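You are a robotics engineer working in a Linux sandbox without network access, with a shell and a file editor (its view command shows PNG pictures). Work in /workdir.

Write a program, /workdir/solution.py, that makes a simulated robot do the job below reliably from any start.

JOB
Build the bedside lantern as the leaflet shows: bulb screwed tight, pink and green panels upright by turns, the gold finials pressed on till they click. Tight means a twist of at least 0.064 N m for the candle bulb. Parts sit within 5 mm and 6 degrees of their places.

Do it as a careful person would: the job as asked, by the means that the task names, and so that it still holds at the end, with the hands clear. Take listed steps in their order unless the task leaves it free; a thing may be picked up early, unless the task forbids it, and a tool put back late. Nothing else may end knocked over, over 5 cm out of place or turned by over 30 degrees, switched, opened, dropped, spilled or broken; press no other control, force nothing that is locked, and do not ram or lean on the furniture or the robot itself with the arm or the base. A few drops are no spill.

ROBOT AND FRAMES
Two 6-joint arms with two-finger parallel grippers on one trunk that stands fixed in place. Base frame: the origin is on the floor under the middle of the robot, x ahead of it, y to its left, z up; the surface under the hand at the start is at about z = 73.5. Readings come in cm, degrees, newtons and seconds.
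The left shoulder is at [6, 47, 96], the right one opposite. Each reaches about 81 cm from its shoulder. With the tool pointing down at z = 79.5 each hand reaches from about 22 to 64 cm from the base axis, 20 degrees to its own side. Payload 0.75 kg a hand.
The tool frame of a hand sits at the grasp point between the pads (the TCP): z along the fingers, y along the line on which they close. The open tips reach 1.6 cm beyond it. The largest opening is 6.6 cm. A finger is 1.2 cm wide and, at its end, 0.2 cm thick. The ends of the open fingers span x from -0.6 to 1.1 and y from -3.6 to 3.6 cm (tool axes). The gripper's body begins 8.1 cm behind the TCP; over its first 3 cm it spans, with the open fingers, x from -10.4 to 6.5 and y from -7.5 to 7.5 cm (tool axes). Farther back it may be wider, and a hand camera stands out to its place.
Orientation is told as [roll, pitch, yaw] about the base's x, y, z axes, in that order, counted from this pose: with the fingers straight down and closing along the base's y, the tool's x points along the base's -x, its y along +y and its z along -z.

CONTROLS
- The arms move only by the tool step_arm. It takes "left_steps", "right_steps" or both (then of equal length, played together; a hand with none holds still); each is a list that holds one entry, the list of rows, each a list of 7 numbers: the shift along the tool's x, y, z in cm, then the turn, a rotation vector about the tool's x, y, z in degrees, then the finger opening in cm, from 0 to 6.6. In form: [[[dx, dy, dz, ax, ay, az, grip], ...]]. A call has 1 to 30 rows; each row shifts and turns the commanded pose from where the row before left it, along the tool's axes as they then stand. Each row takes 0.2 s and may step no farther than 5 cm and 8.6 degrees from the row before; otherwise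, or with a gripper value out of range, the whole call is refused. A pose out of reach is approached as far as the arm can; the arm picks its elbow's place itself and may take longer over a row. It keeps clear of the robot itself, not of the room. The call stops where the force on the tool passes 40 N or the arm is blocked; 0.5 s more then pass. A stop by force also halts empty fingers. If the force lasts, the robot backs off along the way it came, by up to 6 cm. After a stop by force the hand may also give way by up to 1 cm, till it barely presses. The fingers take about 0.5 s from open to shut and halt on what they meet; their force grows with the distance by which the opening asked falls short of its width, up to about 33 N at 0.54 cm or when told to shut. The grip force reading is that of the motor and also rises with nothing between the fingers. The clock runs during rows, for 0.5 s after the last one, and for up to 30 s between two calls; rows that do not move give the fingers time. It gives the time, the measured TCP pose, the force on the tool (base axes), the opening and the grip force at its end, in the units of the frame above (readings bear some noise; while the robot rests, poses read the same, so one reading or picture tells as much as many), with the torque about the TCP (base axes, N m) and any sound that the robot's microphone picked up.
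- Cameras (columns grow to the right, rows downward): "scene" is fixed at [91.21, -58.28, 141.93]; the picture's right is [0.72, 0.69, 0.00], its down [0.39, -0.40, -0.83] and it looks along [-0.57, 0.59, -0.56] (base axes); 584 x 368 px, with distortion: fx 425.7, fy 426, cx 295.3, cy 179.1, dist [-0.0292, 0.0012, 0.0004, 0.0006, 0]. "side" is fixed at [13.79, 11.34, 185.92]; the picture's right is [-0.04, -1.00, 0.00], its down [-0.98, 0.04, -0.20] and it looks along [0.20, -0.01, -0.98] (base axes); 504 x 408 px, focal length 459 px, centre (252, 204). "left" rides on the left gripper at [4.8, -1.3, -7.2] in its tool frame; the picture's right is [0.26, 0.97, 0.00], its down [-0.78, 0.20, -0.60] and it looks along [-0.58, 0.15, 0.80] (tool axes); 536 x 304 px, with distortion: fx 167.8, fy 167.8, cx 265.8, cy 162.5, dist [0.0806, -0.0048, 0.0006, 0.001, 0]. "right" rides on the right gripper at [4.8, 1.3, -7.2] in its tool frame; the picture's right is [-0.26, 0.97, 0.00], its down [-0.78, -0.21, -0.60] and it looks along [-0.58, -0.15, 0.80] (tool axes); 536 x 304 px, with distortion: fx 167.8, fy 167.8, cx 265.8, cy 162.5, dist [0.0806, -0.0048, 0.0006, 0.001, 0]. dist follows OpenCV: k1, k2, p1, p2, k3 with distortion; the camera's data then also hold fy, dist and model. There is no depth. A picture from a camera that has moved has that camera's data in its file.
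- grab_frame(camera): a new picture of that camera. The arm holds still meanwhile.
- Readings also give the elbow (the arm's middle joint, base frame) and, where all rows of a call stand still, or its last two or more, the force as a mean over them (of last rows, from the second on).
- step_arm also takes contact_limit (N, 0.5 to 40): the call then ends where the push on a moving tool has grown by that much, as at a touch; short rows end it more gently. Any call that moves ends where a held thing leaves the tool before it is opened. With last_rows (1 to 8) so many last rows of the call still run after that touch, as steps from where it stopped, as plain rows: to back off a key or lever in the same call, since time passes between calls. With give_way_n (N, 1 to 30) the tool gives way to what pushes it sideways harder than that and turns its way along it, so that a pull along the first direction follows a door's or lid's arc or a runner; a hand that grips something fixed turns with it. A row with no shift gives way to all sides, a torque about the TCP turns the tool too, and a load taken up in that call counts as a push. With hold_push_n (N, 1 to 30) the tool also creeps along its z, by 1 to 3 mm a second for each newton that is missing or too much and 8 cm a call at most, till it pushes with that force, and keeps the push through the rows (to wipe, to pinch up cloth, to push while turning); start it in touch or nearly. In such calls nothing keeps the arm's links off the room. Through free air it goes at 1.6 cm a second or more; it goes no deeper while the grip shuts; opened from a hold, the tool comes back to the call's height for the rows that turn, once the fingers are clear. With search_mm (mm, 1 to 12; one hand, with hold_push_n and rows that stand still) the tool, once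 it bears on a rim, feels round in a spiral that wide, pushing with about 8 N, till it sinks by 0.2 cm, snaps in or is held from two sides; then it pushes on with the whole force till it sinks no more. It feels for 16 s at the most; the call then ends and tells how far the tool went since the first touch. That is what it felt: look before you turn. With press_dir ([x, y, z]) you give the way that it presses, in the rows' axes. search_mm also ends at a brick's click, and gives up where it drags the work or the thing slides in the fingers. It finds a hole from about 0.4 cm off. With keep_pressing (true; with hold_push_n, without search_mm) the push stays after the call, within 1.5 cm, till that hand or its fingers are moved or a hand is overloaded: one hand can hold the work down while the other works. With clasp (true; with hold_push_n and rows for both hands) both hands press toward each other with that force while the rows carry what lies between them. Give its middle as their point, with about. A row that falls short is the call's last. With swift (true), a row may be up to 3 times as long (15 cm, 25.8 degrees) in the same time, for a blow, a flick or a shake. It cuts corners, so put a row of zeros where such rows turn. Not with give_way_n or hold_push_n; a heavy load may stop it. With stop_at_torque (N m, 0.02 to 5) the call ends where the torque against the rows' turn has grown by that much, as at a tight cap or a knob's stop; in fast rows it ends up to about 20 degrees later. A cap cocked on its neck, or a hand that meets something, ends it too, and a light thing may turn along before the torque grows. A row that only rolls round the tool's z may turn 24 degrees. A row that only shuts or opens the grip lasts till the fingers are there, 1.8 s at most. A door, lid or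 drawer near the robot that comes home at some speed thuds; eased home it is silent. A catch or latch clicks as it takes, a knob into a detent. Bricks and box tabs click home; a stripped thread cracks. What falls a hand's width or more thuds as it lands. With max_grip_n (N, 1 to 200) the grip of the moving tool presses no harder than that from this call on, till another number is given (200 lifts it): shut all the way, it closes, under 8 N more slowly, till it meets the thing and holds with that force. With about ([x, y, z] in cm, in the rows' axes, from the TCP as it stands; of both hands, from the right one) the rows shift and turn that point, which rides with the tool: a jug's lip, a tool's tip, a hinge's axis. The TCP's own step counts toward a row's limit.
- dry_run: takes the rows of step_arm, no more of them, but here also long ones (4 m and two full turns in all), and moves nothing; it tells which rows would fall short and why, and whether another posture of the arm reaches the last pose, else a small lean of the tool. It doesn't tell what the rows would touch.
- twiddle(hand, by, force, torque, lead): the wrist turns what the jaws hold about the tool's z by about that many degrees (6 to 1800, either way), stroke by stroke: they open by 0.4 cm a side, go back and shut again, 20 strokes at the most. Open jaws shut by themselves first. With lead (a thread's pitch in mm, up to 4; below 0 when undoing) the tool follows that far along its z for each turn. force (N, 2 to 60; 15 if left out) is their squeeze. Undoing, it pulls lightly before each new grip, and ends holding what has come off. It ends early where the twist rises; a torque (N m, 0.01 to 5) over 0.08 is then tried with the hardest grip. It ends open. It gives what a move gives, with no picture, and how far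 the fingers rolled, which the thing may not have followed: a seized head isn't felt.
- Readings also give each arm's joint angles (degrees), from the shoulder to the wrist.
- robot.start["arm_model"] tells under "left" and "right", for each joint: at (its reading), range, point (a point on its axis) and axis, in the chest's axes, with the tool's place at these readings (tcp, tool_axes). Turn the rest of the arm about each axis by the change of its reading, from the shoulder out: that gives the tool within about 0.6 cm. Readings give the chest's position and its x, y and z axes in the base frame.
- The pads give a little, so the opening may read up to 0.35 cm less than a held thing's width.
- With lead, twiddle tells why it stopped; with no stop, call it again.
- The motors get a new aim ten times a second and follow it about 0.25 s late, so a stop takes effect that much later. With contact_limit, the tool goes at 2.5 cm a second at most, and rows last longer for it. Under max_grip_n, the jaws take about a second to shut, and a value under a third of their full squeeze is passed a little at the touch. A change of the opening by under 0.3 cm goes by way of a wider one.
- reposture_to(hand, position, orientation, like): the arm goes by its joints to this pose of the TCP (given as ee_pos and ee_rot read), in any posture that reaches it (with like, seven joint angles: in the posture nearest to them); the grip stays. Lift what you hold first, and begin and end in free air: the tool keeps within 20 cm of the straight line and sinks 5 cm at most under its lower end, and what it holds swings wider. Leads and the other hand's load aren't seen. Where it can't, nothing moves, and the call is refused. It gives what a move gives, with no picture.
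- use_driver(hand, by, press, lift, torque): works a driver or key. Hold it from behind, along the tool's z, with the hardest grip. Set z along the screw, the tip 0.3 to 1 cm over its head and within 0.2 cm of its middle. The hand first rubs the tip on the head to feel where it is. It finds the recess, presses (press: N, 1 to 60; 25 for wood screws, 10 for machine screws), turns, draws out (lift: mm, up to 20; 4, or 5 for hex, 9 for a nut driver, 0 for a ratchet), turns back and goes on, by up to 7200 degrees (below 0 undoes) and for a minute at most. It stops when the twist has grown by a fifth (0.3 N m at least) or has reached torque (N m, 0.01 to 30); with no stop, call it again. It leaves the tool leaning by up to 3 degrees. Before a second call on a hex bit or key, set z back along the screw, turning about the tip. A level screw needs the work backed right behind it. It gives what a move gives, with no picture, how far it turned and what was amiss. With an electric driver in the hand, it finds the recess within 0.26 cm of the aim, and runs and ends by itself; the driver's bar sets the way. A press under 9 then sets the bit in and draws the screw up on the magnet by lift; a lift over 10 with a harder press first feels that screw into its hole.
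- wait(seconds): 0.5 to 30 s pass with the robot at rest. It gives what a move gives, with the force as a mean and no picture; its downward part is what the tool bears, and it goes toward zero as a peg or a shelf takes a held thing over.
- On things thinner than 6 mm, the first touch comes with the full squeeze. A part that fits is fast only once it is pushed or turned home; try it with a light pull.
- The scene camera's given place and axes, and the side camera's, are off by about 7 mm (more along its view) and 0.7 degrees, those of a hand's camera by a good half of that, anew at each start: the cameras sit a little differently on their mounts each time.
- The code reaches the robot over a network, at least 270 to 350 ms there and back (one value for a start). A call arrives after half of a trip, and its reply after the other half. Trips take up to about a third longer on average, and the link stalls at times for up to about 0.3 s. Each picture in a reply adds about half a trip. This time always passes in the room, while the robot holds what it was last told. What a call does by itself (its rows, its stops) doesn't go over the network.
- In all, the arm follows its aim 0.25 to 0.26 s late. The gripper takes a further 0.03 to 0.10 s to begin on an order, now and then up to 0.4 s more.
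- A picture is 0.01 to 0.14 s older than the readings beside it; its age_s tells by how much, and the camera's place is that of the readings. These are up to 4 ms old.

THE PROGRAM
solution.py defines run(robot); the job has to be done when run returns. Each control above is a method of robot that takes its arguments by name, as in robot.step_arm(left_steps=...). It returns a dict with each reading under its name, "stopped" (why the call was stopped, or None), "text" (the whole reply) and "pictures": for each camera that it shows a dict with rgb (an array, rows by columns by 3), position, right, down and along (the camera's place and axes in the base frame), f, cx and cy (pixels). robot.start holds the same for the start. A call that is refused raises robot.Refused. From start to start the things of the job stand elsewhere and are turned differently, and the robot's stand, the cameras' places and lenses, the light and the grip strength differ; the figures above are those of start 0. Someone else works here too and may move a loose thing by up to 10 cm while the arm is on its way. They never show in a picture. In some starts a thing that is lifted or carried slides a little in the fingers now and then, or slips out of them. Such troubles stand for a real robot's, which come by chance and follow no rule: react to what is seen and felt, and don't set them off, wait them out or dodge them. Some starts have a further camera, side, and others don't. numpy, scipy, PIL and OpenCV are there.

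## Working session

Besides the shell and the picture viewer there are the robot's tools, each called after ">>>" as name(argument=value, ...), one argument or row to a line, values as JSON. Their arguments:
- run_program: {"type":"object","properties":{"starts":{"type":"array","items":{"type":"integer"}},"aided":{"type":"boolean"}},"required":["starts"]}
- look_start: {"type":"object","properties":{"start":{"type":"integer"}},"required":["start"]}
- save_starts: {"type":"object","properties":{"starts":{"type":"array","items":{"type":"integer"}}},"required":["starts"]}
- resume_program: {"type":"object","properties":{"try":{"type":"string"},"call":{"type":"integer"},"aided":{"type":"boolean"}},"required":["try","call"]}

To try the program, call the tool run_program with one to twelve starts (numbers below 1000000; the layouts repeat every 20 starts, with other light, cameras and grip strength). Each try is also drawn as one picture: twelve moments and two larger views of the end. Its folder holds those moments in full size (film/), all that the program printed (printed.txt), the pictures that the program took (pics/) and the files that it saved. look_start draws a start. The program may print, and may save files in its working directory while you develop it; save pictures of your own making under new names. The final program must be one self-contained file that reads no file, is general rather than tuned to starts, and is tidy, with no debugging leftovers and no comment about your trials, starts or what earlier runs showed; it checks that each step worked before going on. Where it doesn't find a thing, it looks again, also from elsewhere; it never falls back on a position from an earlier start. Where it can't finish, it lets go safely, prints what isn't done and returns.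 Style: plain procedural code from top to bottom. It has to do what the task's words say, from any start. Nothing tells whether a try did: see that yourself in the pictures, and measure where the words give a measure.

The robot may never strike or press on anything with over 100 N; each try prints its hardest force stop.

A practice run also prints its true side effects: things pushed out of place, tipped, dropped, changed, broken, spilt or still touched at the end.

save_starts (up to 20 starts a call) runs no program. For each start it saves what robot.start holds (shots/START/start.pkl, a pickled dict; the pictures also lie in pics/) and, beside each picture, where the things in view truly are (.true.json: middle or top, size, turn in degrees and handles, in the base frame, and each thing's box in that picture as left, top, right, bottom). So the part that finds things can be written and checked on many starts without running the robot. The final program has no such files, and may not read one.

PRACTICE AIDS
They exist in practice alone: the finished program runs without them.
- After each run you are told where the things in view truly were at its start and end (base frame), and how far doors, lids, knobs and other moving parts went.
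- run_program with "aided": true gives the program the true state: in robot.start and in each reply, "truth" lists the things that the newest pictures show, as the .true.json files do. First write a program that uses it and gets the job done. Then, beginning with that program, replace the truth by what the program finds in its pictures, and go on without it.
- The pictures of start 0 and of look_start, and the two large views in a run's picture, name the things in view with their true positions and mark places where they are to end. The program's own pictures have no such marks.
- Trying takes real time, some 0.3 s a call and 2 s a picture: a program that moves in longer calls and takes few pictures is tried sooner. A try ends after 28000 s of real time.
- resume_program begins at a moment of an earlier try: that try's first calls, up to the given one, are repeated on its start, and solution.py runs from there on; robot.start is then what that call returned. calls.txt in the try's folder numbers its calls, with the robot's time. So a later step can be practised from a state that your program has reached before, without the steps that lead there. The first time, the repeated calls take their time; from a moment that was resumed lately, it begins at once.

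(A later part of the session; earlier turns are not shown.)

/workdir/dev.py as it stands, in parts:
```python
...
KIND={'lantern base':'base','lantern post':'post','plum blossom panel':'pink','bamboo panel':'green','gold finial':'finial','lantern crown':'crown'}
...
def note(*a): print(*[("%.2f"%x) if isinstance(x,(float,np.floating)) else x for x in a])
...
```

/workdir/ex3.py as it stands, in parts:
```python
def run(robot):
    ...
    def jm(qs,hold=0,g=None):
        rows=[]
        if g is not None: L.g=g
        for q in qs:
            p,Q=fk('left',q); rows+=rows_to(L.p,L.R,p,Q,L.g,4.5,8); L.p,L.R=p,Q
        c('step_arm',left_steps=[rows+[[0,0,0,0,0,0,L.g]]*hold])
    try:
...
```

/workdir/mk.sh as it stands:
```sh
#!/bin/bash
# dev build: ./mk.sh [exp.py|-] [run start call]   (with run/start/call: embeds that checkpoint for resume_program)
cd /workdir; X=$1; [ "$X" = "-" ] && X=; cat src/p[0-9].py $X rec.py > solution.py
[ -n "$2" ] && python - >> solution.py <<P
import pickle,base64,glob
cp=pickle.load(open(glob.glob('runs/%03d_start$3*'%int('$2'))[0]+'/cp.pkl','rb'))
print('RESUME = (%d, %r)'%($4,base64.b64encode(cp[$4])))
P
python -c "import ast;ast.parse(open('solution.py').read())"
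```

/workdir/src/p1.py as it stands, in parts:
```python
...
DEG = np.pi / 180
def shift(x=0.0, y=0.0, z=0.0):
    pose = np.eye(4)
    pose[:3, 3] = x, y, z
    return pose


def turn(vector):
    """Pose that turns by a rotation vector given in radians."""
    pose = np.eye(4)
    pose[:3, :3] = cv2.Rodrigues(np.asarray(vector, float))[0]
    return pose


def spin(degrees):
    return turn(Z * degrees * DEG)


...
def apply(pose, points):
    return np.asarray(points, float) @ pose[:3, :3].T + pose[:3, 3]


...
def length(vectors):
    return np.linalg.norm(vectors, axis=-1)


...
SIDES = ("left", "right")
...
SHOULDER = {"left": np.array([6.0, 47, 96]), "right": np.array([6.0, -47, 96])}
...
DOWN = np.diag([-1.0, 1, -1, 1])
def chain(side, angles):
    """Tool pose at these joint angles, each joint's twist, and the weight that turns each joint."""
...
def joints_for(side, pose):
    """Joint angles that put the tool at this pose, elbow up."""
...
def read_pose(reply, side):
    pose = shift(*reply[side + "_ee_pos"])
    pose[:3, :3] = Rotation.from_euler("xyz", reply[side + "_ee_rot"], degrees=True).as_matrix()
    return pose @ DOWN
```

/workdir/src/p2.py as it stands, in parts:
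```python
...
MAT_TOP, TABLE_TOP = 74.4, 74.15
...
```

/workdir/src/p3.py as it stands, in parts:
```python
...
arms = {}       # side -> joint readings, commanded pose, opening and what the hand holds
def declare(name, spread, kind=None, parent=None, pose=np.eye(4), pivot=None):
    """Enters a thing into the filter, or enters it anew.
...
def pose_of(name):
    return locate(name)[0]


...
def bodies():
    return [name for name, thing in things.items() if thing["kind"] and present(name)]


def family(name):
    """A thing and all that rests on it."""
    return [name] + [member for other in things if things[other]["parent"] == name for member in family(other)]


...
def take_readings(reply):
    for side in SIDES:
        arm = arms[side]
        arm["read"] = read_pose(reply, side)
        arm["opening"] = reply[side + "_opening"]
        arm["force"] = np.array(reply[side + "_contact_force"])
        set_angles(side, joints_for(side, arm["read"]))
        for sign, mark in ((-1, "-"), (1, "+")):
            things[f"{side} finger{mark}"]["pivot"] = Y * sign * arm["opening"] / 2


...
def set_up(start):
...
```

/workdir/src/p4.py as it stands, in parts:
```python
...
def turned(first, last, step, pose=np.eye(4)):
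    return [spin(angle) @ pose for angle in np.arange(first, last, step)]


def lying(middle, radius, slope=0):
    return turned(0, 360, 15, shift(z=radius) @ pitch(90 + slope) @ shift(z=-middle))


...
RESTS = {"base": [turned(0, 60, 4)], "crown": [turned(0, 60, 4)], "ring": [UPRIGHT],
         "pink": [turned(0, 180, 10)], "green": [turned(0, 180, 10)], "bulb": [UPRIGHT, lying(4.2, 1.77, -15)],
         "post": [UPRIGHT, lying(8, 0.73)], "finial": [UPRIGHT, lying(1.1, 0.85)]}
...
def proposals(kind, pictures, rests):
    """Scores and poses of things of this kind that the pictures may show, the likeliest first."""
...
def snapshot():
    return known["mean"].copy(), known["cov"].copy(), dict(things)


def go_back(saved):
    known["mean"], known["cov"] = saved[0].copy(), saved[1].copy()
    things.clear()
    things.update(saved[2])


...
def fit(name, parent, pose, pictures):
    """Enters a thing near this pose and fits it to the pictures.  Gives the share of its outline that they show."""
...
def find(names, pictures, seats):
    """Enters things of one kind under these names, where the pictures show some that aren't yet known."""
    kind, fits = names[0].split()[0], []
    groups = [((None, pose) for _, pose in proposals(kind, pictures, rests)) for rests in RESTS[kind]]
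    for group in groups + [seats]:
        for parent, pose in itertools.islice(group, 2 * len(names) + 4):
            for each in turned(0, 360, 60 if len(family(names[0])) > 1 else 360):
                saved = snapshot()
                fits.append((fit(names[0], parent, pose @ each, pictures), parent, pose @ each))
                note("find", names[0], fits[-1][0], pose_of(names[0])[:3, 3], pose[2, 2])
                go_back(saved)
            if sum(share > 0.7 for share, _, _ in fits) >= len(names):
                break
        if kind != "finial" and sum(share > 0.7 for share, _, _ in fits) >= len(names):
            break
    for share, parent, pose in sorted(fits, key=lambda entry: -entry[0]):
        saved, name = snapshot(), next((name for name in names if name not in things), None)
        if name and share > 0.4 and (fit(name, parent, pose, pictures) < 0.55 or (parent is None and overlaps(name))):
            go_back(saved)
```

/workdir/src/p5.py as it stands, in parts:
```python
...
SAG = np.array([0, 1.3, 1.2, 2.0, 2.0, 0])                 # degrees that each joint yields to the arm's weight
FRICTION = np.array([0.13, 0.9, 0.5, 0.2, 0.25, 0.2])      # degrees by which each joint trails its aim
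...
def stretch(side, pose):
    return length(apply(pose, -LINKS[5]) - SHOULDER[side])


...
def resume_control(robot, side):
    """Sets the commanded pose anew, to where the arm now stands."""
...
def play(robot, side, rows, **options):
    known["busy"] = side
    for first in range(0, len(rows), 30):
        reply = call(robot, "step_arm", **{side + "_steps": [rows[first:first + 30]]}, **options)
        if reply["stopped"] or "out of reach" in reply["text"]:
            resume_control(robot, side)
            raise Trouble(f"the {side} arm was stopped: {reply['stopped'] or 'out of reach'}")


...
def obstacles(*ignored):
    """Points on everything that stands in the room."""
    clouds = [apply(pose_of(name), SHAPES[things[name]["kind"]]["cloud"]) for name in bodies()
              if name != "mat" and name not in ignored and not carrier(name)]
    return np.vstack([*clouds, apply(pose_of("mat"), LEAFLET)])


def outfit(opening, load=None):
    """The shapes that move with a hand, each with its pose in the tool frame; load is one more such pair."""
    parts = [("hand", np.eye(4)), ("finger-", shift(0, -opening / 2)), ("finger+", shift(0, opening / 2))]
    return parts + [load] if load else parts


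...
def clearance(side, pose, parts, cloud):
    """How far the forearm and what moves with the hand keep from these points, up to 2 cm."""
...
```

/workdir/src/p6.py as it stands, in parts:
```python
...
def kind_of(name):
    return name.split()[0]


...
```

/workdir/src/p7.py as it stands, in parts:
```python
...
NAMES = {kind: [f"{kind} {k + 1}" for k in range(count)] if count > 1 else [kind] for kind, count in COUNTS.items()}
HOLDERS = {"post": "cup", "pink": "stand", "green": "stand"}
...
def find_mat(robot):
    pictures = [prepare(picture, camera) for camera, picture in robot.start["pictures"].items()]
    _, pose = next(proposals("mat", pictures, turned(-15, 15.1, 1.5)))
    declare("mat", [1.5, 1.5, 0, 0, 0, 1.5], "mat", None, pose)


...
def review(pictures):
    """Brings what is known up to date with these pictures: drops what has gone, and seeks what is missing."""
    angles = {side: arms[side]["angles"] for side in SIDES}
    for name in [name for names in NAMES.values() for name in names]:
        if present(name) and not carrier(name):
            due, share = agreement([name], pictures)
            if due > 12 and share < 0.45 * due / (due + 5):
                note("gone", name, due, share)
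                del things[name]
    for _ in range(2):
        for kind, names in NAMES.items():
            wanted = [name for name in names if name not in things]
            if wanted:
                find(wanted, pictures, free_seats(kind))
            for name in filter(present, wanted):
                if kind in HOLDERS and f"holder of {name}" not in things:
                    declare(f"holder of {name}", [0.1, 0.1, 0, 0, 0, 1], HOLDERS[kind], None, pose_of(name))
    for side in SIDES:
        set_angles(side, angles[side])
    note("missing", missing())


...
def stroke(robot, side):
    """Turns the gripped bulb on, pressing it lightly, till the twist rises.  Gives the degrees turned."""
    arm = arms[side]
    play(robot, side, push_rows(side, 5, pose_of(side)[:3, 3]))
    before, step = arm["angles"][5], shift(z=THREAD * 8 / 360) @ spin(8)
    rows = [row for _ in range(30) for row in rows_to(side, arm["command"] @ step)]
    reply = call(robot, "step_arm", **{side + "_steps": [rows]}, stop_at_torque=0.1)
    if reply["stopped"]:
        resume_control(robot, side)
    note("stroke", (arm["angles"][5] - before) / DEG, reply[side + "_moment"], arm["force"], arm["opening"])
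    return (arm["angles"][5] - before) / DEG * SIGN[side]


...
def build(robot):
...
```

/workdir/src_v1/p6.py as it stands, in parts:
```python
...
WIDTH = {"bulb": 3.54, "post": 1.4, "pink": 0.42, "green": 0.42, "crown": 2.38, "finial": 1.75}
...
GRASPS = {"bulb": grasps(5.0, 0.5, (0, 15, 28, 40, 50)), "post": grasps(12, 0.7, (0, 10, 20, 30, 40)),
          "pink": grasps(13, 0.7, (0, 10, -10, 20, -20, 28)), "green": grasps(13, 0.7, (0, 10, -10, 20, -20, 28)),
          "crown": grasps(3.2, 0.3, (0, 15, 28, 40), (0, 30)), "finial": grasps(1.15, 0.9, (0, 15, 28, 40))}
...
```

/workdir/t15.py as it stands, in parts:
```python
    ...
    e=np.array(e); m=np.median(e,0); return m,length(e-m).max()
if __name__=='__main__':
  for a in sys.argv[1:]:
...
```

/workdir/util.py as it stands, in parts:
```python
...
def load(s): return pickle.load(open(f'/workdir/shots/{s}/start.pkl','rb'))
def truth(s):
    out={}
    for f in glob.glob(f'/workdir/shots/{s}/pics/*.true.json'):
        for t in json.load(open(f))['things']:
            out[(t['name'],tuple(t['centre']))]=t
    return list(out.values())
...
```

```bash
cd /workdir && python - <<'E'
s=open('src/p4.py').read()
old=s[s.index('    kind, fits = names[0]'):s.index('    for share, parent, pose in sorted')]
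new='''    kind, fits = names[0].split()[0], []
    groups = [((None, pose) for rests in [rests] for _, pose in proposals(kind, pictures, rests)) for rests in RESTS[kind]]
    for group in groups + [seats]:
        wanted = len(names) - sum(share > 0.7 and kind != "finial" for share, _, _ in fits)
        for parent, pose in itertools.islice(group, 2 * wanted + 4):
            if wanted <= 0:
                break
            for each in turned(0, 360, 60 if len(family(names[0])) > 1 else 360):
                saved = snapshot()
                fits.append((fit(names[0], parent, pose @ each, pictures), parent, pose @ each))
                note("find", names[0], fits[-1][0], pose_of(names[0])[:3, 3], pose[2, 2])
                go_back(saved)
                wanted -= fits[-1][0] > 0.7
'''
s=s.replace(old,new); open('src/p4.py','w').write(s)
E
cat > fake.py <<'E'
# kinematic dry run of the whole job on a layout's truth
from dev import *
import dev
class Fake:
    class Refused(Exception): pass
    def __init__(s,n):
        s.start=load(n); s.q={k:joints_for(k,read_pose(s.start,k)) for k in SIDES}; s.cmd={k:read_pose(s.start,k) for k in SIDES}; s.op={k:6.6 for k in SIDES}; s.t=0; s.turned=0; s.n=0; s.room=2
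    def reply(s,stopped=None,text=''):
        r=dict(stopped=stopped,text=text,time=s.t); s.n+=1
        for k in SIDES:
            T=chain(k,s.q[k])[0]; r[k+'_ee_pos']=T[:3,3]; r[k+'_ee_rot']=Rotation.from_matrix((T@DOWN)[:3,:3]).as_euler('xyz',degrees=True)
            r[k+'_opening']=s.op[k]; r[k+'_contact_force']=[0,0,0]; r[k+'_moment']=[0,0,0]
        return r
    def settle(s,k):
        c=joints_for(k,s.cmd[k]); c=c+SAG*chain(k,c)[2]*DEG; s.q[k]=np.clip(s.q[k],c-FRICTION*DEG,c+FRICTION*DEG)
    def step_arm(s,**kw):
        k='left' if 'left_steps' in kw else 'right'; text=''; stopped=None
        rows=kw[k+'_steps'][0]; assert len(rows)<=30; s.t+=1+.2*len(rows)
        for r in rows:
            assert length(np.array(r[:3]))<=5 and length(np.array(r[3:6]))<=8.6
            s.cmd[k]=s.cmd[k]@shift(*r[:3])@turn(np.array(r[3:6])*DEG); s.settle(k)
            if stretch(k,s.cmd[k])>60.55: text='out of reach'
            if 'stop_at_torque' in kw:
                s.turned+=8
                if s.turned>1080: stopped='torque'; break
            if r[6]==0 and s.op[k]>0 and not arms[k]['held']:
                T=chain(k,s.q[k])[0]; n=min([n for n in bodies() if kind_of(n) in WIDTH],key=lambda n:min(length((pose_of(n)@g)[:3,3]-T[:3,3]) for g in GRASPS[kind_of(n)])); s.op[k]=WIDTH[kind_of(n)]-.1
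            elif r[6]>0: s.op[k]=r[6]
            if arms[k]['held'] and 'finial' in arms[k]['held'] and len(rows)==1: text='click'
            if len(rows)>6 and 'stop_at_torque' not in kw:
                T=chain(k,s.q[k])[0]; c=clearance(k,T,outfit(s.op[k]),s.cloud())
                if c<0.0: print('   touch',k,'%.2f'%c,T[:3,3],arms[k]['held'])
        return s.reply(stopped,text)
    def cloud(s):
        if getattr(s,'cn',None)!=s.n: s.cn=s.n; s.c=obstacles()
        return s.c
    def reposture_to(s,hand,position,orientation,like):
        s.cmd[hand]=read_pose({hand+'_ee_pos':position,hand+'_ee_rot':orientation},hand); s.settle(hand); return s.reply()
def fake_look(robot,side,free=True):
    arms[side]['aim']=None; robot.t+=.5; return {'match':{}}
dev.look=fake_look
def setup(n):
    robot=Fake(n); set_up(robot.start); find_mat(robot); M=pose_of('mat'); c={}
    for t in truth(n):
        k=KIND[t['name']]; c[k]=c.get(k,0)+1; name=NAMES[k][c[k]-1]; P=shift(*t['centre'][:2],MAT_TOP)@spin(t['yaw'])
        if k!='finial': declare(name,[0]*6,k,None,P)
        if k in HOLDERS: declare('holder of '+name,[0]*6,HOLDERS[k],None,P)
    B=pose_of('base')[:3,3]; b=apply(M,[9,-11,0])
    declare('bulb',[0]*6,'bulb',None,shift(*b)); declare('ring',[0]*6,'ring',None,M@shift(14,-5))
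    for k,(x,y) in enumerate([(3.5,-38.5),(-7.5,-35.5),(-7.4,-43.6),(-18,-50.6),(-13,-35.6),(-3.2,-46.2)]):
        declare(f'finial {k+1}',[0]*6,'finial',None,M@shift(x,y)@(shift(z=-.25)@lying(1.1,.85)[18] if (k==5 and n in(0,7,10,11)) or (k==2 and n==7) else np.eye(4)))
    for k in SIDES: resume_control(robot,k)
    return robot
if __name__=='__main__':
  for n in map(int,sys.argv[1:]):
    robot=setup(n); plans=[]; t=time.time()
    dev.note=lambda *a: plans.append('%s%s%s%.0f/%.1f'%((a[2] or '-')[0].upper(),(a[3] or '--')[:2],a[4][:1].upper(),a[5] or 0,a[1])) if a[0]=='plan' else None
    print(n,'base',pose_of('base')[:2,3],[round(length(pose_of('base')[:2,3]-SHOULDER[k][:2])) for k in SIDES])
    try: build(robot)
    except Trouble as e: print('   TROUBLE',e)
    print('   ',' '.join(plans),'| %.0f s %d calls cpu %.0f'%(robot.t,robot.n,time.time()-t),flush=True)
E
(timeout 550 python fake.py 0 1 2 3 4 5 6 7 8 9 > o1.txt 2>&1 &  timeout 550 python fake.py 10 11 12 13 14 15 16 17 18 19 > o2.txt 2>&1; wait); cat o1.txt o2.txt | cut -c1-420 | uniq -w 14
```

```text
0 base [39.   9.4] [50, 65]
   TROUBLE no finial could be put in its place
    Rbu28/0.2 Lpo10/0.1 Lpo10/0.1 Lpo0/0.1 Lpo0/0.1 Lpo0/0.1 Lpo0/0.1 Lpi10/1.4 Lpi0/0.8 Lpi0/0.8 Lgr0/0.9 Lgr0/0.9 Lgr0/1.0 Lcr40/1.0 Rfi48/2.0 Rfi48/1.9 Rfi48/1.9 Rfi48/1.9 Rfi48/2.0 | 864 s 309 calls cpu 20
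1 base [38.7  5.2] [53, 62]
   TROUBLE no finial could be put in its place
    Rbu15/0.2 Lpo20/0.2 Lpo20/0.2 Lpo10/0.1 Lpo0/0.1 Lpo0/0.1 Lpo0/0.1 LpiR0/4.2 Rpi20/1.7 Lpi0/0.8 Lpi0/0.8 Lgr10/1.1 Lgr10/1.0 Lgr0/1.0 Rcr28/0.8 Rfi40/1.5 Rfi40/1.6 Rfi40/1.6 Rfi40/1.6 Rfi40/1.6 | 904 s 322 calls cpu 26
2 base [37.5  5. ] [52, 61]
   TROUBLE no finial could be put in its place
    Rbu15/0.1 Lpo20/0.2 Lpo20/0.2 Lpo0/0.1 Lpo0/0.1 Lpo0/0.1 Lpo0/0.1 LpiR0/4.2 Rpi10/1.6 Lpi0/0.7 Lpi0/0.8 Lgr10/0.9 Lgr10/1.0 Lgr0/1.0 Rcr15/0.8 Rfi40/1.4 Rfi40/1.4 Rfi40/1.4 Rfi40/1.4 Rfi40/1.4 | 890 s 320 calls cpu 23
3 base [37.5  0. ] [57, 57]
   TROUBLE no finial could be put in its place
    Rbu15/0.1 Lpo30/0.5 Lpo20/0.6 Lpo10/0.1 Lpo10/0.1 Lpo0/0.1 Lpo0/0.1 LpiR0/4.1 Rpi0/1.5 Lpi0/0.7 Lpi0/0.8 Lgr20/1.3 Lgr20/1.2 Lgr0/0.9 Rcr15/0.3 Rfi28/1.3 Rfi28/1.3 Rfi28/1.4 Rfi28/1.4 Rfi28/1.3 | 885 s 317 calls cpu 22
4 base [37.5  0. ] [57, 57]
   TROUBLE no finial could be put in its place
    Rbu15/0.1 Lpo30/0.5 Lpo20/0.6 Lpo10/0.1 Lpo10/0.1 Lpo0/0.1 Lpo0/0.1 LpiR0/4.1 Rpi0/1.5 Lpi0/0.7 Lpi0/0.8 Lgr20/1.3 Lgr20/1.2 Lgr0/0.9 Rcr15/0.3 Rfi28/1.3 Rfi28/1.3 Rfi28/1.4 Rfi28/1.4 Rfi28/1.3 | 885 s 317 calls cpu 22
5 base [37.5  0. ] [57, 57]
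   TROUBLE no finial could be put in its place
    Rbu15/0.1 Lpo30/0.5 Lpo20/0.6 Lpo10/0.1 Lpo10/0.1 Lpo0/0.1 Lpo0/0.1 LpiR0/4.1 Rpi0/1.5 Lpi0/0.7 Lpi0/0.8 Lgr20/1.3 Lgr20/1.2 Lgr0/0.9 Rcr15/0.1 Rfi28/1.3 Rfi28/1.4 Rfi28/1.4 Rfi28/1.4 Rfi28/1.4 | 884 s 317 calls cpu 22
6 base [39.2  0.8] [57, 58]
   TROUBLE no finial could be put in its place
    Rbu15/0.1 Lpo30/0.5 Lpo20/0.6 Lpo10/0.2 Lpo10/0.1 Lpo0/0.1 Lpo0/0.1 LpiR0/4.1 Rpi10/1.5 Lpi0/0.8 Lpi0/0.8 Lgr20/1.5 Lgr20/1.2 Lgr0/1.0 Rcr15/0.3 Rfi40/1.4 Rfi40/1.4 Rfi40/1.4 Rfi40/1.5 Rfi40/1.4 | 895 s 320 calls cpu 22
7 base [37.9 -0.7] [57, 56]
   TROUBLE no finial could be put in its place
    Rbu15/0.1 Rpo30/0.5 Lpo30/0.5 Lpo10/0.2 Lpo10/0.1 Lpo0/0.1 Lpo0/0.1 LpiR0/4.1 Rpi0/1.5 Lpi0/0.9 Lpi0/0.8 Lgr20/1.5 Lgr20/1.2 Lgr0/0.9 Rcr15/0.3 Rfi28/1.3 Rfi28/1.3 Rfi28/1.4 Rfi28/1.5 Rfi48/1.6 | 888 s 317 calls cpu 22
8 base [48.9 -4.9] [67, 60]
   TROUBLE no finial could be put in its place
    Rba15/0.1 Rbu15/0.1 Rpo30/0.4 Lpo30/0.7 Lpo30/0.3 Lpo20/0.2 Lpo10/0.1 Lpo0/0.1 LpiR10/4.2 Rpi10/1.5 Lpi20/1.0 Lpi10/0.9 LgrR0/4.8 Rgr28/2.0 Lgr28/1.3 Lgr0/1.0 Rcr15/0.2 Rfi28/1.4 Rfi28/1.5 Rfi28/1.5 Rfi28/1.5 Rfi28/1.6 | 969 s 345 calls cpu 24
9 base [32.9 -3.8] [57, 51]
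    Rbu0/0.0 Rpo20/0.2 Rpo30/0.3 Lpo10/0.2 Lpo10/0.2 Lpo0/0.1 Lpo0/0.1 LpiR0/4.1 Rpi0/1.5 Lpi0/0.8 Lpi0/0.8 Lgr20/1.3 Lgr20/1.4 Lgr0/0.9 Rcr0/0.0 Rfi15/0.9 Rfi15/1.1 Rfi0/0.6 Rfi0/0.8 Rfi0/1.1 Rfi15/1.3 | 925 s 333 calls cpu 22
10 base [37.5 10. ] [49, 65]
   TROUBLE no finial could be put in its place
    Rbu28/0.2 Lpo10/0.1 Lpo10/0.1 Lpo0/0.1 Lpo0/0.1 Lpo0/0.1 Lpo0/0.1 Lpi10/1.1 Lpi0/0.8 Lpi0/0.9 Lgr0/0.8 Lgr0/0.9 Lgr0/1.0 Lcr28/0.3 Rfi48/1.9 Rfi48/1.9 Rfi48/1.9 Rfi48/1.9 Rfi48/2.0 | 865 s 309 calls cpu 22
11 base [32.5  0. ] [54, 54]
   TROUBLE there is no way to bring the finial 1 to its place
    Rbu0/0.0 Lpo20/0.2 Lpo20/0.2 Lpo0/0.2 Lpo0/0.2 Lpo0/0.1 Lpo0/0.1 LpiR0/4.1 Rpi0/1.5 Lpi0/0.7 Lpi0/0.7 Lgr10/1.0 Lgr10/1.0 Lgr0/0.9 Rcr0/0.2 Rfi28/1.3 Rfi28/1.3 Rfi28/1.3 Rfi28/1.4 Rfi15/1.7 Rfi48/1.9 ---0/12.0 | 927 s 332 calls cpu 47
12 base [38.   5.3] [53, 61]
   TROUBLE no finial could be put in its place
    Rbu15/0.2 Lpo20/0.2 Lpo20/0.2 Lpo0/0.1 Lpo0/0.1 Lpo0/0.1 Lpo0/0.1 LpiR0/4.2 Rpi20/1.7 Lpi0/0.8 Lpi0/0.8 Lgr10/1.0 Lgr10/1.0 Lgr0/1.0 Rcr28/0.7 Rfi40/1.5 Rfi40/1.5 Rfi40/1.5 Rfi40/1.5 Rfi40/1.5 | 896 s 320 calls cpu 22
13 base [28.8  3. ] [50, 55]
   TROUBLE no finial could be put in its place
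    Rbu0/0.0 Lpo10/0.1 Lpo10/0.1 Lpo0/0.1 Lpo0/0.1 Lpo0/0.1 Lpo0/0.1 Lpi0/1.4 Lpi0/0.7 Lpi0/0.7 Lgr0/0.8 Lgr0/0.8 Lgr0/0.9 Rcr15/0.4 Rfi28/1.3 Rfi28/1.3 Rfi28/1.4 Rfi28/1.4 Rfi28/1.3 | 844 s 303 calls cpu 20
14 base [42.9  5.7] [55, 64]
   TROUBLE no finial could be put in its place
    Rbu28/0.2 Lpo20/0.4 Lpo20/0.2 Lpo10/0.1 Lpo0/0.1 Lpo0/0.1 Lpo0/0.1 LpiR0/4.4 Rpi20/1.8 Lpi0/0.8 Lpi0/0.8 Lgr20/1.5 Lgr10/1.0 Lgr0/0.9 Rcr28/0.9 Rfi48/1.8 Rfi48/1.8 Rfi48/1.8 Rfi48/1.8 Rfi48/1.8 | 900 s 319 calls cpu 16
15 base [37.5  0. ] [57, 57]
   TROUBLE no finial could be put in its place
    Rbu15/0.1 Lpo30/0.5 Lpo20/0.6 Lpo10/0.1 Lpo10/0.1 Lpo0/0.1 Lpo0/0.1 LpiR0/4.1 Rpi0/1.5 Lpi0/0.7 Lpi0/0.8 Lgr20/1.3 Lgr20/1.2 Lgr0/0.9 Rcr15/0.3 Rfi28/1.3 Rfi28/1.3 Rfi28/1.4 Rfi28/1.3 Rfi28/1.4 | 888 s 317 calls cpu 22
16 base [38.  11.4] [48, 67]
   TROUBLE no finial could be put in its place
    Rbu28/0.4 Lpo10/0.1 Lpo0/0.1 Lpo0/0.1 Lpo0/0.1 Lpo0/0.1 Lpo0/0.1 Lpi0/1.0 Lpi0/0.7 Lpi0/0.9 Lgr0/0.8 Lgr0/0.9 Lgr0/1.0 Lcr28/0.2 Rfi48/2.4 Rfi48/2.4 Rfi48/2.5 Rfi48/2.4 Rfi48/2.4 | 871 s 309 calls cpu 19
17 base [38.9  7. ] [52, 63]
   TROUBLE no finial could be put in its place
    Rbu28/0.2 Lpo20/0.2 Lpo10/0.2 Lpo0/0.1 Lpo0/0.1 Lpo0/0.1 Lpo0/0.1 LpiR0/4.2 Rpi20/1.6 Lpi0/0.8 Lpi0/0.8 Lgr10/0.9 Lgr0/1.0 Lgr0/1.0 Rcr28/0.8 Rfi48/1.5 Rfi48/1.6 Rfi48/1.6 Rfi48/1.6 Rfi48/1.5 | 907 s 323 calls cpu 19
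18 base [39.6 -0.1] [58, 58]
   TROUBLE no finial could be put in its place
    Rbu15/0.1 Lpo30/0.6 Rpo30/0.6 Lpo20/0.2 Lpo10/0.1 Lpo0/0.1 Lpo0/0.1 Lpi28/1.8 Lpi20/1.1 Lpi0/0.9 LgrR0/4.1 Rgr10/1.5 Lgr10/0.9 Lgr0/0.8 Rcr15/0.3 Rfi28/1.4 Rfi28/1.5 Rfi28/1.5 Rfi28/1.5 Rfi28/1.5 | 901 s 319 calls cpu 20
19 base [32.8  3. ] [52, 57]
   TROUBLE no finial could be put in its place
    Rbu15/0.1 Lpo10/0.2 Lpo10/0.2 Lpo0/0.1 Lpo0/0.1 Lpo0/0.1 Lpo0/0.1 LpiR0/4.0 Rpi0/1.5 Lpi0/0.7 Lpi0/0.7 Lgr10/0.9 Lgr10/0.9 Lgr0/0.9 Rcr15/0.4 Rfi28/1.3 Rfi28/1.4 Rfi28/1.4 Rfi28/1.4 Rfi28/1.4 | 889 s 318 calls cpu 24
```

```bash
cd /workdir && sed -i "s/np.array(r\[3:6\])\*DEG); s.settle(k)/np.array(r[3:6])*DEG)\n            if len(rows)>1: s.settle(k)/" fake.py && ./mk.sh - && (timeout 550 python fake.py 0 7 11 > o1.txt 2>&1 &  timeout 550 python fake.py 10 16 8 > o2.txt 2>&1; wait); cat o1.txt o2.txt | sed 's/Rbu.*cr/../' | uniq -w 14
```

```text
0 base [39.   9.4] [50, 65]
    ..40/1.0 Rfi48/2.0 Rfi48/2.0 Rfi40/1.5 Rfi40/1.5 Rfi15/1.3 Rfi48/2.4 | 901 s 323 calls cpu 14
7 base [37.9 -0.7] [57, 56]
    ..15/0.3 Rfi28/1.3 Rfi28/1.3 Rfi15/1.2 Rfi15/1.3 Rfi48/1.8 Rfi48/2.3 | 930 s 332 calls cpu 20
11 base [32.5  0. ] [54, 54]
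    ..0/0.2 Rfi28/1.3 Rfi28/1.3 Rfi0/0.9 Rfi0/1.1 Rfi15/1.2 Rfi48/1.8 | 919 s 332 calls cpu 23
10 base [37.5 10. ] [49, 65]
    ..28/0.3 Rfi48/1.9 Rfi48/1.7 Rfi40/1.5 Rfi40/1.5 Rfi15/1.3 Rfi48/2.3 | 901 s 322 calls cpu 15
16 base [38.  11.4] [48, 67]
    ..28/0.2 Rfi48/2.4 Rfi48/2.2 Rfi40/1.5 Rfi40/1.5 Rfi15/1.2 Rfi15/1.3 | 903 s 322 calls cpu 16
8 base [48.9 -4.9] [67, 60]
    Rba15/0.1 ..15/0.2 Rfi28/1.4 Rfi40/1.4 Rfi15/0.9 Rfi15/1.0 Rfi0/0.5 Rfi0/0.5 | 1006 s 360 calls cpu 23
```

>>> run_program(
  starts=[0,3,7,8,9,13,16,18],
)

```text
start 0: the program ran to its end; ended at 417 s after 203 calls; force stops 0; side effects: none; picture: runs/011_start0/film.png
truly, at the start (base frame, cm): lantern base middle [39.0, 9.4, 77.1], turned -89.0 degrees; lantern post middle [46.7, 24.5, 82.4], turned -89.0 degrees; plum blossom panel middle [46.0, 36.7, 81.2], turned -89.0 degrees; lantern post middle [43.6, 29.5, 82.4], turned -89.0 degrees; bamboo panel middle [38.0, 36.6, 81.2], turned -89.0 degrees; lantern post middle [39.9, 24.4, 82.4], turned -89.0 degrees; plum blossom panel middle [30.0, 36.4, 81.2], turned -89.0 degrees; lantern post middle [36.8, 29.3, 82.4], turned -89.0 degrees; bamboo panel middle [45.8, 45.2, 81.2], turned -89.0 degrees; lantern post middle [33.1, 24.3, 82.4], turned -89.0 degrees; plum blossom panel middle [37.8, 45.0, 81.2], turned -89.0 degrees; lantern post middle [30.0, 29.2, 82.4], turned -89.0 degrees; bamboo panel middle [29.8, 44.9, 81.2], turned -89.0 degrees; lantern crown middle [40.0, -14.7, 76.4], turned 7.0 degrees; gold finial middle [31.7, -26.3, 75.6], turned -89.0 degrees; gold finial middle [37.2, -26.2, 75.6], turned -89.0 degrees
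truly, at the end (base frame, cm): lantern base middle [39.0, 9.4, 77.1], turned -89.0 degrees; lantern post middle [46.7, 24.5, 82.4], turned -89.0 degrees; plum blossom panel middle [46.0, 36.7, 81.2], turned -89.0 degrees; lantern post middle [43.6, 29.5, 82.4], turned -89.0 degrees; bamboo panel middle [38.0, 36.6, 81.2], turned -89.0 degrees; lantern post middle [39.9, 24.4, 82.4], turned -89.0 degrees; plum blossom panel middle [30.0, 36.4, 81.2], turned -89.0 degrees; lantern post middle [36.8, 29.3, 82.4], turned -89.0 degrees; bamboo panel middle [45.8, 45.2, 81.2], turned -89.0 degrees; lantern post middle [33.1, 24.3, 82.4], turned -89.0 degrees; plum blossom panel middle [37.8, 45.0, 81.2], turned -89.0 degrees; lantern post middle [30.0, 29.2, 82.4], turned -89.0 degrees; bamboo panel middle [29.8, 44.9, 81.2], turned -89.0 degrees; lantern crown middle [40.0, -14.7, 76.4], turned 7.0 degrees; gold finial middle [31.7, -26.3, 75.6], turned -89.0 degrees; gold finial middle [37.2, -26.2, 75.6], turned -89.0 degrees
the bulb isn't where it was
no bulb could be put in its place
no bulb could be put in its place
no bulb could be put in its place
no bulb could be put in its place

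start 3: the program ran to its end; ended at 1139 s after 658 calls; force stops 1, the hardest at 46 N; side effects: la panel4 is still touched; picture: runs/011_start3/film.png
truly, at the start (base frame, cm): lantern base middle [37.5, 0.0, 77.1], turned -90.0 degrees; lantern post middle [45.5, 15.0, 82.4], turned -90.0 degrees; plum blossom panel middle [45.0, 27.2, 81.2], turned -90.0 degrees; lantern post middle [42.5, 20.0, 82.4], turned -90.0 degrees; bamboo panel middle [37.0, 27.2, 81.2], turned -90.0 degrees; lantern post middle [38.7, 15.0, 82.4], turned -90.0 degrees; plum blossom panel middle [29.0, 27.2, 81.2], turned -90.0 degrees; lantern post middle [35.7, 20.0, 82.4], turned -90.0 degrees; bamboo panel middle [45.0, 35.7, 81.2], turned -90.0 degrees; lantern post middle [31.9, 15.0, 82.4], turned -90.0 degrees; plum blossom panel middle [37.0, 35.7, 81.2], turned -90.0 degrees; lantern post middle [28.9, 20.0, 82.4], turned -90.0 degrees; bamboo panel middle [29.0, 35.7, 81.2], turned -90.0 degrees; lantern crown middle [36.5, -22.5, 76.4], turned -90.0 degrees; gold finial middle [29.5, -35.5, 75.6], turned -90.0 degrees; gold finial middle [35.0, -35.5, 75.6], turned -90.0 degrees
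truly, at the end (base frame, cm): lantern base middle [35.9, 0.0, 77.1], turned -112.0 degrees; lantern post middle [30.9, 6.3, 84.4], turned -110.0 degrees; plum blossom panel middle [36.8, -7.5, 78.3], turned -173.0 degrees; lantern post middle [43.8, 1.1, 84.4], turned -105.0 degrees; bamboo panel middle [37.0, 27.2, 81.2], turned -90.0 degrees; lantern post middle [28.0, -1.1, 84.4], turned -126.0 degrees; plum blossom panel middle [29.0, 27.2, 81.2], turned -90.0 degrees; lantern post middle [32.9, -7.4, 84.4], turned -138.0 degrees; bamboo panel middle [45.0, 35.7, 81.2], turned -90.0 degrees; lantern post middle [40.8, -6.3, 84.4], turned -146.0 degrees; plum blossom panel middle [39.2, -8.4, 97.1], turned -177.0 degrees; lantern post middle [38.8, 7.4, 84.4], turned -101.0 degrees; bamboo panel middle [29.0, 35.7, 81.2], turned -90.0 degrees; lantern crown middle [36.5, -22.6, 76.4], turned -91.0 degrees; gold finial middle [29.5, -35.5, 75.6], turned -90.0 degrees; gold finial middle [35.0, -35.5, 75.6], turned -90.0 degrees
the pink 1 doesn't go into its place
the pink 1 doesn't go into its place
the pink 3 doesn't go into its place
the pink 3 doesn't go into its place
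 67, in call
    return self._answer()
           ~~~~~~~~~~~~^^
Refused: it found no way there; nothing moved

start 7: the program ran to its end; ended at 855 s after 482 calls; force stops 0; side effects: none; picture: runs/011_start7/film.png
truly, at the start (base frame, cm): lantern base middle [37.9, -0.7, 77.1], turned -91.0 degrees; lantern post middle [46.0, 14.2, 82.4], turned -91.0 degrees; plum blossom panel middle [45.7, 26.4, 81.2], turned -91.0 degrees; lantern post middle [43.1, 19.2, 82.4], turned -91.0 degrees; bamboo panel middle [37.7, 26.5, 81.2], turned -91.0 degrees; lantern post middle [39.2, 14.3, 82.4], turned -91.0 degrees; plum blossom panel middle [29.7, 26.6, 81.2], turned -91.0 degrees; lantern post middle [36.3, 19.3, 82.4], turned -91.0 degrees; bamboo panel middle [45.7, 34.9, 81.2], turned -91.0 degrees; lantern post middle [32.4, 14.3, 82.4], turned -91.0 degrees; plum blossom panel middle [37.7, 35.0, 81.2], turned -91.0 degrees; lantern post middle [29.5, 19.4, 82.4], turned -91.0 degrees; bamboo panel middle [29.7, 35.1, 81.2], turned -91.0 degrees; lantern crown middle [36.6, -23.2, 76.4], turned -91.0 degrees; gold finial middle [29.5, -36.1, 75.6], turned -91.0 degrees; gold finial middle [35.0, -36.2, 75.6], turned -91.0 degrees
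truly, at the end (base frame, cm): lantern base middle [37.8, -1.0, 77.1], turned -91.0 degrees; lantern post middle [37.7, -9.0, 84.4], turned -100.0 degrees; plum blossom panel middle [45.7, 26.4, 81.2], turned -91.0 degrees; lantern post middle [30.9, 3.0, 84.4], turned -102.0 degrees; bamboo panel middle [37.7, 26.5, 81.2], turned -91.0 degrees; lantern post middle [37.9, 7.0, 84.4], turned -102.0 degrees; plum blossom panel middle [41.2, -7.0, 83.2], turned -151.0 degrees; lantern post middle [44.9, 2.7, 84.5], turned -102.0 degrees; bamboo panel middle [45.7, 34.9, 81.2], turned -91.0 degrees; lantern post middle [44.7, -5.1, 84.4], turned -102.0 degrees; plum blossom panel middle [53.8, 6.2, 74.6], turned -107.0 degrees; lantern post middle [30.9, -4.9, 84.4], turned -102.0 degrees; bamboo panel middle [29.7, 35.1, 81.2], turned -91.0 degrees; lantern crown middle [36.6, -23.2, 76.4], turned -91.0 degrees; gold finial middle [29.5, -36.1, 75.6], turned -91.0 degrees; gold finial middle [35.0, -36.2, 75.6], turned -91.0 degrees
the pink 1 doesn't go into its place
the pink 1 isn't where it was
the pink 1 isn't where it was
the pink 1 doesn't go into its place
the fingers missed the pink 1

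start 8: the program ran to its end; ended at 150 s after 68 calls; force stops 6, the hardest at 40 N; side effects: la base is still touched; picture: runs/011_start8/film.png
truly, at the start (base frame, cm): lantern base middle [48.9, -4.9, 77.1], turned -4.0 degrees; lantern post middle [52.0, 10.6, 82.4], turned -90.0 degrees; plum blossom panel middle [51.5, 22.8, 81.2], turned -90.0 degrees; lantern post middle [49.0, 15.6, 82.4], turned -90.0 degrees; bamboo panel middle [43.5, 22.8, 81.2], turned -90.0 degrees; lantern post middle [45.2, 10.6, 82.4], turned -90.0 degrees; plum blossom panel middle [35.5, 22.8, 81.2], turned -90.0 degrees; lantern post middle [42.2, 15.6, 82.4], turned -90.0 degrees; bamboo panel middle [51.5, 31.3, 81.2], turned -90.0 degrees; lantern post middle [38.4, 10.6, 82.4], turned -90.0 degrees; plum blossom panel middle [43.5, 31.3, 81.2], turned -90.0 degrees; lantern post middle [35.4, 15.6, 82.4], turned -90.0 degrees; bamboo panel middle [35.5, 31.3, 81.2], turned -90.0 degrees; lantern crown middle [42.9, -26.9, 76.4], turned -90.0 degrees; gold finial middle [35.9, -39.9, 75.6], turned -90.0 degrees; gold finial middle [45.1, -42.3, 75.6], turned 148.0 degrees
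truly, at the end (base frame, cm): lantern base middle [44.7, -9.2, 90.6], turned -5.0 degrees; lantern post middle [52.0, 10.6, 82.4], turned -90.0 degrees; plum blossom panel middle [51.5, 22.8, 81.2], turned -90.0 degrees; lantern post middle [49.0, 15.6, 82.4], turned -90.0 degrees; bamboo panel middle [43.5, 22.8, 81.2], turned -90.0 degrees; lantern post middle [45.2, 10.6, 82.4], turned -90.0 degrees; plum blossom panel middle [35.5, 22.8, 81.2], turned -90.0 degrees; lantern post middle [42.2, 15.6, 82.4], turned -90.0 degrees; bamboo panel middle [51.5, 31.3, 81.2], turned -90.0 degrees; lantern post middle [38.4, 10.6, 82.4], turned -90.0 degrees; plum blossom panel middle [43.5, 31.3, 81.2], turned -90.0 degrees; lantern post middle [35.4, 15.6, 82.4], turned -90.0 degrees; bamboo panel middle [35.5, 31.3, 81.2], turned -90.0 degrees; lantern crown middle [42.9, -26.9, 76.4], turned -90.0 degrees; gold finial middle [35.9, -39.9, 75.6], turned -90.0 degrees; gold finial middle [45.1, -42.3, 75.6], turned 148.0 degrees
the right arm was stopped: stopped in row 6 (right hand): the force on the tool passed its limit at 40 N (the readings are from after the stop); the commanded pose is now the measured one
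the right arm was stopped: stopped in row 10 (right hand): the force on the tool passed its limit at 40 N (the readings are from after the stop); the commanded pose is now the measured one
the right arm was stopped: stopped in row 5 (right hand): the force on the tool passed its limit at 40 N (the readings are from after the stop); the commanded pose is now the measured one
the right arm was stopped: stopped in row 5 (right hand): the force on the tool passed its limit at 40 N (the readings are from after the stop); the commanded pose is now the measured one
the right arm was stopped: stopped in row 5 (right hand): the force on the tool passed its limit at 40 N (the readings are from after the stop); the commanded pose is now the measured one
h>.Trouble: the right arm was stopped: stopped in row 5 (right hand): the force on the tool passed its limit at 40 N (the readings are from after the stop); the commanded pose is now the measured one

start 9: the program ran to its end; ended at 1043 s after 615 calls; force stops 0; side effects: la panel2 is still touched; picture: runs/011_start9/film.png
truly, at the start (base frame, cm): lantern base middle [32.9, -3.8, 77.1], turned -92.0 degrees; lantern post middle [41.5, 10.9, 82.4], turned -92.0 degrees; plum blossom panel middle [41.5, 23.1, 81.2], turned -92.0 degrees; lantern post middle [38.7, 16.0, 82.4], turned -92.0 degrees; bamboo panel middle [33.5, 23.4, 81.2], turned -92.0 degrees; lantern post middle [34.7, 11.1, 82.4], turned -92.0 degrees; plum blossom panel middle [25.5, 23.7, 81.2], turned -92.0 degrees; lantern post middle [31.9, 16.2, 82.4], turned -92.0 degrees; bamboo panel middle [41.8, 31.6, 81.2], turned -92.0 degrees; lantern post middle [27.9, 11.4, 82.4], turned -92.0 degrees; plum blossom panel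 middle [33.8, 31.9, 81.2], turned -92.0 degrees; lantern post middle [25.1, 16.5, 82.4], turned -92.0 degrees; bamboo panel middle [25.8, 32.2, 81.2], turned -92.0 degrees; lantern crown middle [31.1, -26.3, 76.4], turned -92.0 degrees; gold finial middle [26.1, -39.9, 75.6], turned 113.0 degrees; gold finial middle [30.2, -40.9, 75.6], turned 176.0 degrees
truly, at the end (base frame, cm): lantern base middle [32.2, -4.9, 77.1], turned -94.0 degrees; lantern post middle [31.7, -12.9, 84.4], turned -129.0 degrees; plum blossom panel middle [41.5, 23.0, 81.2], turned -92.0 degrees; lantern post middle [32.7, 3.1, 84.4], turned -110.0 degrees; bamboo panel middle [33.5, 23.4, 81.2], turned -92.0 degrees; lantern post middle [25.6, -0.5, 84.4], turned -105.0 degrees; plum blossom panel middle [26.3, 44.3, 106.1], turned -7.0 degrees; lantern post middle [39.4, -1.3, 84.4], turned -91.0 degrees; bamboo panel middle [41.8, 31.5, 81.2], turned -92.0 degrees; lantern post middle [38.9, -9.3, 84.4], turned -105.0 degrees; plum blossom panel middle [33.8, 31.8, 81.2], turned -92.0 degrees; lantern post middle [25.0, -8.4, 84.4], turned -129.0 degrees; bamboo panel middle [25.8, 32.2, 81.2], turned -92.0 degrees; lantern crown middle [31.1, -26.3, 76.4], turned -92.0 degrees; gold finial middle [26.1, -39.9, 75.6], turned 113.0 degrees; gold finial middle [30.2, -41.0, 75.6], turned 176.0 degrees
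the pink 2 doesn't go into its place
the pink 2 doesn't go into its place
the pink 2 doesn't go into its place
the pink 2 doesn't go into its place
the pink 2 doesn't go into its place

start 13: the program ran to its end; ended at 790 s after 421 calls; force stops 0; side effects: none; picture: runs/011_start13/film.png
truly, at the start (base frame, cm): lantern base middle [28.8, 3.0, 77.1], turned -91.0 degrees; lantern post middle [37.0, 17.9, 82.4], turned -91.0 degrees; plum blossom panel middle [36.7, 30.1, 81.2], turned -91.0 degrees; lantern post middle [34.1, 23.0, 82.4], turned -91.0 degrees; bamboo panel middle [28.7, 30.2, 81.2], turned -91.0 degrees; lantern post middle [30.2, 18.0, 82.4], turned -91.0 degrees; plum blossom panel middle [20.7, 30.4, 81.2], turned -91.0 degrees; lantern post middle [27.3, 23.1, 82.4], turned -91.0 degrees; bamboo panel middle [36.8, 38.6, 81.2], turned -91.0 degrees; lantern post middle [23.4, 18.1, 82.4], turned -91.0 degrees; plum blossom panel middle [28.8, 38.7, 81.2], turned -91.0 degrees; lantern post middle [20.5, 23.2, 82.4], turned -91.0 degrees; bamboo panel middle [20.8, 38.8, 81.2], turned -91.0 degrees; lantern crown middle [27.5, -19.4, 76.4], turned -91.0 degrees; gold finial middle [20.4, -32.4, 75.6], turned -91.0 degrees; gold finial middle [27.6, -35.3, 75.6], turned 51.0 degrees
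truly, at the end (base frame, cm): lantern base middle [29.2, 3.7, 77.1], turned -107.0 degrees; lantern post middle [31.5, 11.4, 84.4], turned -95.0 degrees; plum blossom panel middle [36.7, 30.1, 81.2], turned -91.0 degrees; lantern post middle [21.4, 1.9, 84.4], turned -115.0 degrees; bamboo panel middle [28.7, 30.3, 81.2], turned -91.0 degrees; lantern post middle [37.0, 5.6, 84.4], turned -80.0 degrees; plum blossom panel middle [20.7, 30.4, 81.2], turned -91.0 degrees; lantern post middle [26.9, -3.9, 84.4], turned -108.0 degrees; bamboo panel middle [36.8, 38.6, 81.2], turned -91.0 degrees; lantern post middle [34.7, -2.1, 84.4], turned -101.0 degrees; plum blossom panel middle [28.8, 38.8, 81.2], turned -91.0 degrees; lantern post middle [23.5, 2.8, 78.6], turned -139.0 degrees; bamboo panel middle [20.8, 38.9, 81.2], turned -91.0 degrees; lantern crown middle [27.5, -19.4, 76.4], turned -91.0 degrees; gold finial middle [20.4, -32.3, 75.6], turned -91.0 degrees; gold finial middle [27.6, -35.3, 75.6], turned 51.0 degrees
the post 6 isn't where it was
no post could be put in its place
no post could be put in its place
no post could be put in its place
no post could be put in its place

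start 16: the program ran to its end; ended at 917 s after 575 calls; force stops 0; side effects: la panel3 is still touched; picture: runs/011_start16/film.png
truly, at the start (base frame, cm): lantern base middle [38.0, 11.4, 77.1], turned -91.0 degrees; lantern post middle [46.1, 26.3, 82.4], turned -91.0 degrees; plum blossom panel middle [45.7, 38.5, 81.2], turned -91.0 degrees; lantern post middle [43.1, 31.4, 82.4], turned -91.0 degrees; bamboo panel middle [37.7, 38.6, 81.2], turned -91.0 degrees; lantern post middle [39.3, 26.4, 82.4], turned -91.0 degrees; plum blossom panel middle [29.7, 38.7, 81.2], turned -91.0 degrees; lantern post middle [36.3, 31.4, 82.4], turned -91.0 degrees; bamboo panel middle [45.8, 47.0, 81.2], turned -91.0 degrees; lantern post middle [32.5, 26.4, 82.4], turned -91.0 degrees; plum blossom panel middle [37.8, 47.1, 81.2], turned -91.0 degrees; lantern post middle [29.5, 31.5, 82.4], turned -91.0 degrees; bamboo panel middle [29.8, 47.2, 81.2], turned -91.0 degrees; lantern crown middle [36.8, -11.1, 76.4], turned -91.0 degrees; gold finial middle [29.6, -24.0, 75.6], turned -91.0 degrees; gold finial middle [34.0, -24.0, 75.6], turned -168.0 degrees
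truly, at the end (base frame, cm): lantern base middle [38.0, 12.5, 77.1], turned -98.0 degrees; lantern post middle [31.7, 17.4, 84.4], turned -113.0 degrees; plum blossom panel middle [40.6, 6.1, 83.2], turned 22.0 degrees; lantern post middle [30.3, 9.6, 84.5], turned -136.0 degrees; bamboo panel middle [44.8, 11.5, 83.2], turned -98.0 degrees; lantern post middle [39.1, 20.4, 84.4], turned -91.0 degrees; plum blossom panel middle [42.2, 17.9, 83.2], turned -38.0 degrees; lantern post middle [44.2, 7.5, 84.4], turned -79.0 degrees; bamboo panel middle [29.5, 43.8, 106.2], turned -8.0 degrees; lantern post middle [37.0, 4.4, 84.5], turned -110.0 degrees; plum blossom panel middle [31.1, 13.5, 83.2], turned 82.0 degrees; lantern post middle [45.4, 15.5, 84.4], turned -103.0 degrees; bamboo panel middle [29.8, 47.2, 81.2], turned -91.0 degrees; lantern crown middle [36.8, -11.1, 76.4], turned -91.0 degrees; gold finial middle [29.7, -24.0, 75.6], turned -91.0 degrees; gold finial middle [34.1, -24.0, 75.6], turned -168.0 degrees
the pink 1 doesn't go into its place
the pink 1 doesn't go into its place
the pink 1 doesn't go into its place
the green 2 doesn't go into its place
the green 2 doesn't go into its place

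start 18: the program ran to its end; ended at 968 s after 532 calls; force stops 0; side effects: la panel4 is still touched; picture: runs/011_start18/film.png
truly, at the start (base frame, cm): lantern base middle [39.6, -0.1, 77.1], turned 84.0 degrees; lantern post middle [45.5, 15.0, 82.4], turned -90.0 degrees; plum blossom panel middle [45.0, 27.2, 81.2], turned -90.0 degrees; lantern post middle [42.5, 20.0, 82.4], turned -90.0 degrees; bamboo panel middle [37.0, 27.2, 81.2], turned -90.0 degrees; lantern post middle [38.7, 15.0, 82.4], turned -90.0 degrees; plum blossom panel middle [29.0, 27.2, 81.2], turned -90.0 degrees; lantern post middle [35.7, 20.0, 82.4], turned -90.0 degrees; bamboo panel middle [45.0, 35.7, 81.2], turned -90.0 degrees; lantern post middle [31.9, 15.0, 82.4], turned -90.0 degrees; plum blossom panel middle [37.0, 35.7, 81.2], turned -90.0 degrees; lantern post middle [28.9, 20.0, 82.4], turned -90.0 degrees; bamboo panel middle [29.0, 35.7, 81.2], turned -90.0 degrees; lantern crown middle [36.5, -22.5, 76.4], turned -90.0 degrees; gold finial middle [29.5, -35.5, 75.6], turned -90.0 degrees; gold finial middle [35.0, -35.5, 75.6], turned -90.0 degrees
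truly, at the end (base frame, cm): lantern base middle [36.8, 0.1, 77.1], turned 63.0 degrees; lantern post middle [41.2, -6.6, 84.4], turned -84.0 degrees; plum blossom panel middle [45.0, 27.2, 81.2], turned -90.0 degrees; lantern post middle [28.9, -0.3, 84.4], turned -106.0 degrees; bamboo panel middle [37.0, 27.2, 81.2], turned -90.0 degrees; lantern post middle [40.5, 7.2, 84.4], turned -110.0 degrees; plum blossom panel middle [31.0, -3.7, 83.2], turned -57.0 degrees; lantern post middle [33.1, -7.0, 84.4], turned -107.0 degrees; bamboo panel middle [45.0, 35.7, 81.2], turned -90.0 degrees; lantern post middle [44.8, 0.5, 84.4], turned -89.0 degrees; plum blossom panel middle [28.5, 43.9, 105.1], turned -7.0 degrees; lantern post middle [32.5, 7.1, 84.5], turned -128.0 degrees; bamboo panel middle [29.0, 35.7, 81.2], turned -90.0 degrees; lantern crown middle [36.5, -22.5, 76.4], turned -90.0 degrees; gold finial middle [29.5, -35.5, 75.6], turned -90.0 degrees; gold finial middle [35.0, -35.5, 75.6], turned -90.0 degrees
no bulb could be put in its place
the pink 1 doesn't go into its place
the pink 1 doesn't go into its place
the pink 1 isn't where it was
the pink 1 doesn't go into its place
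```

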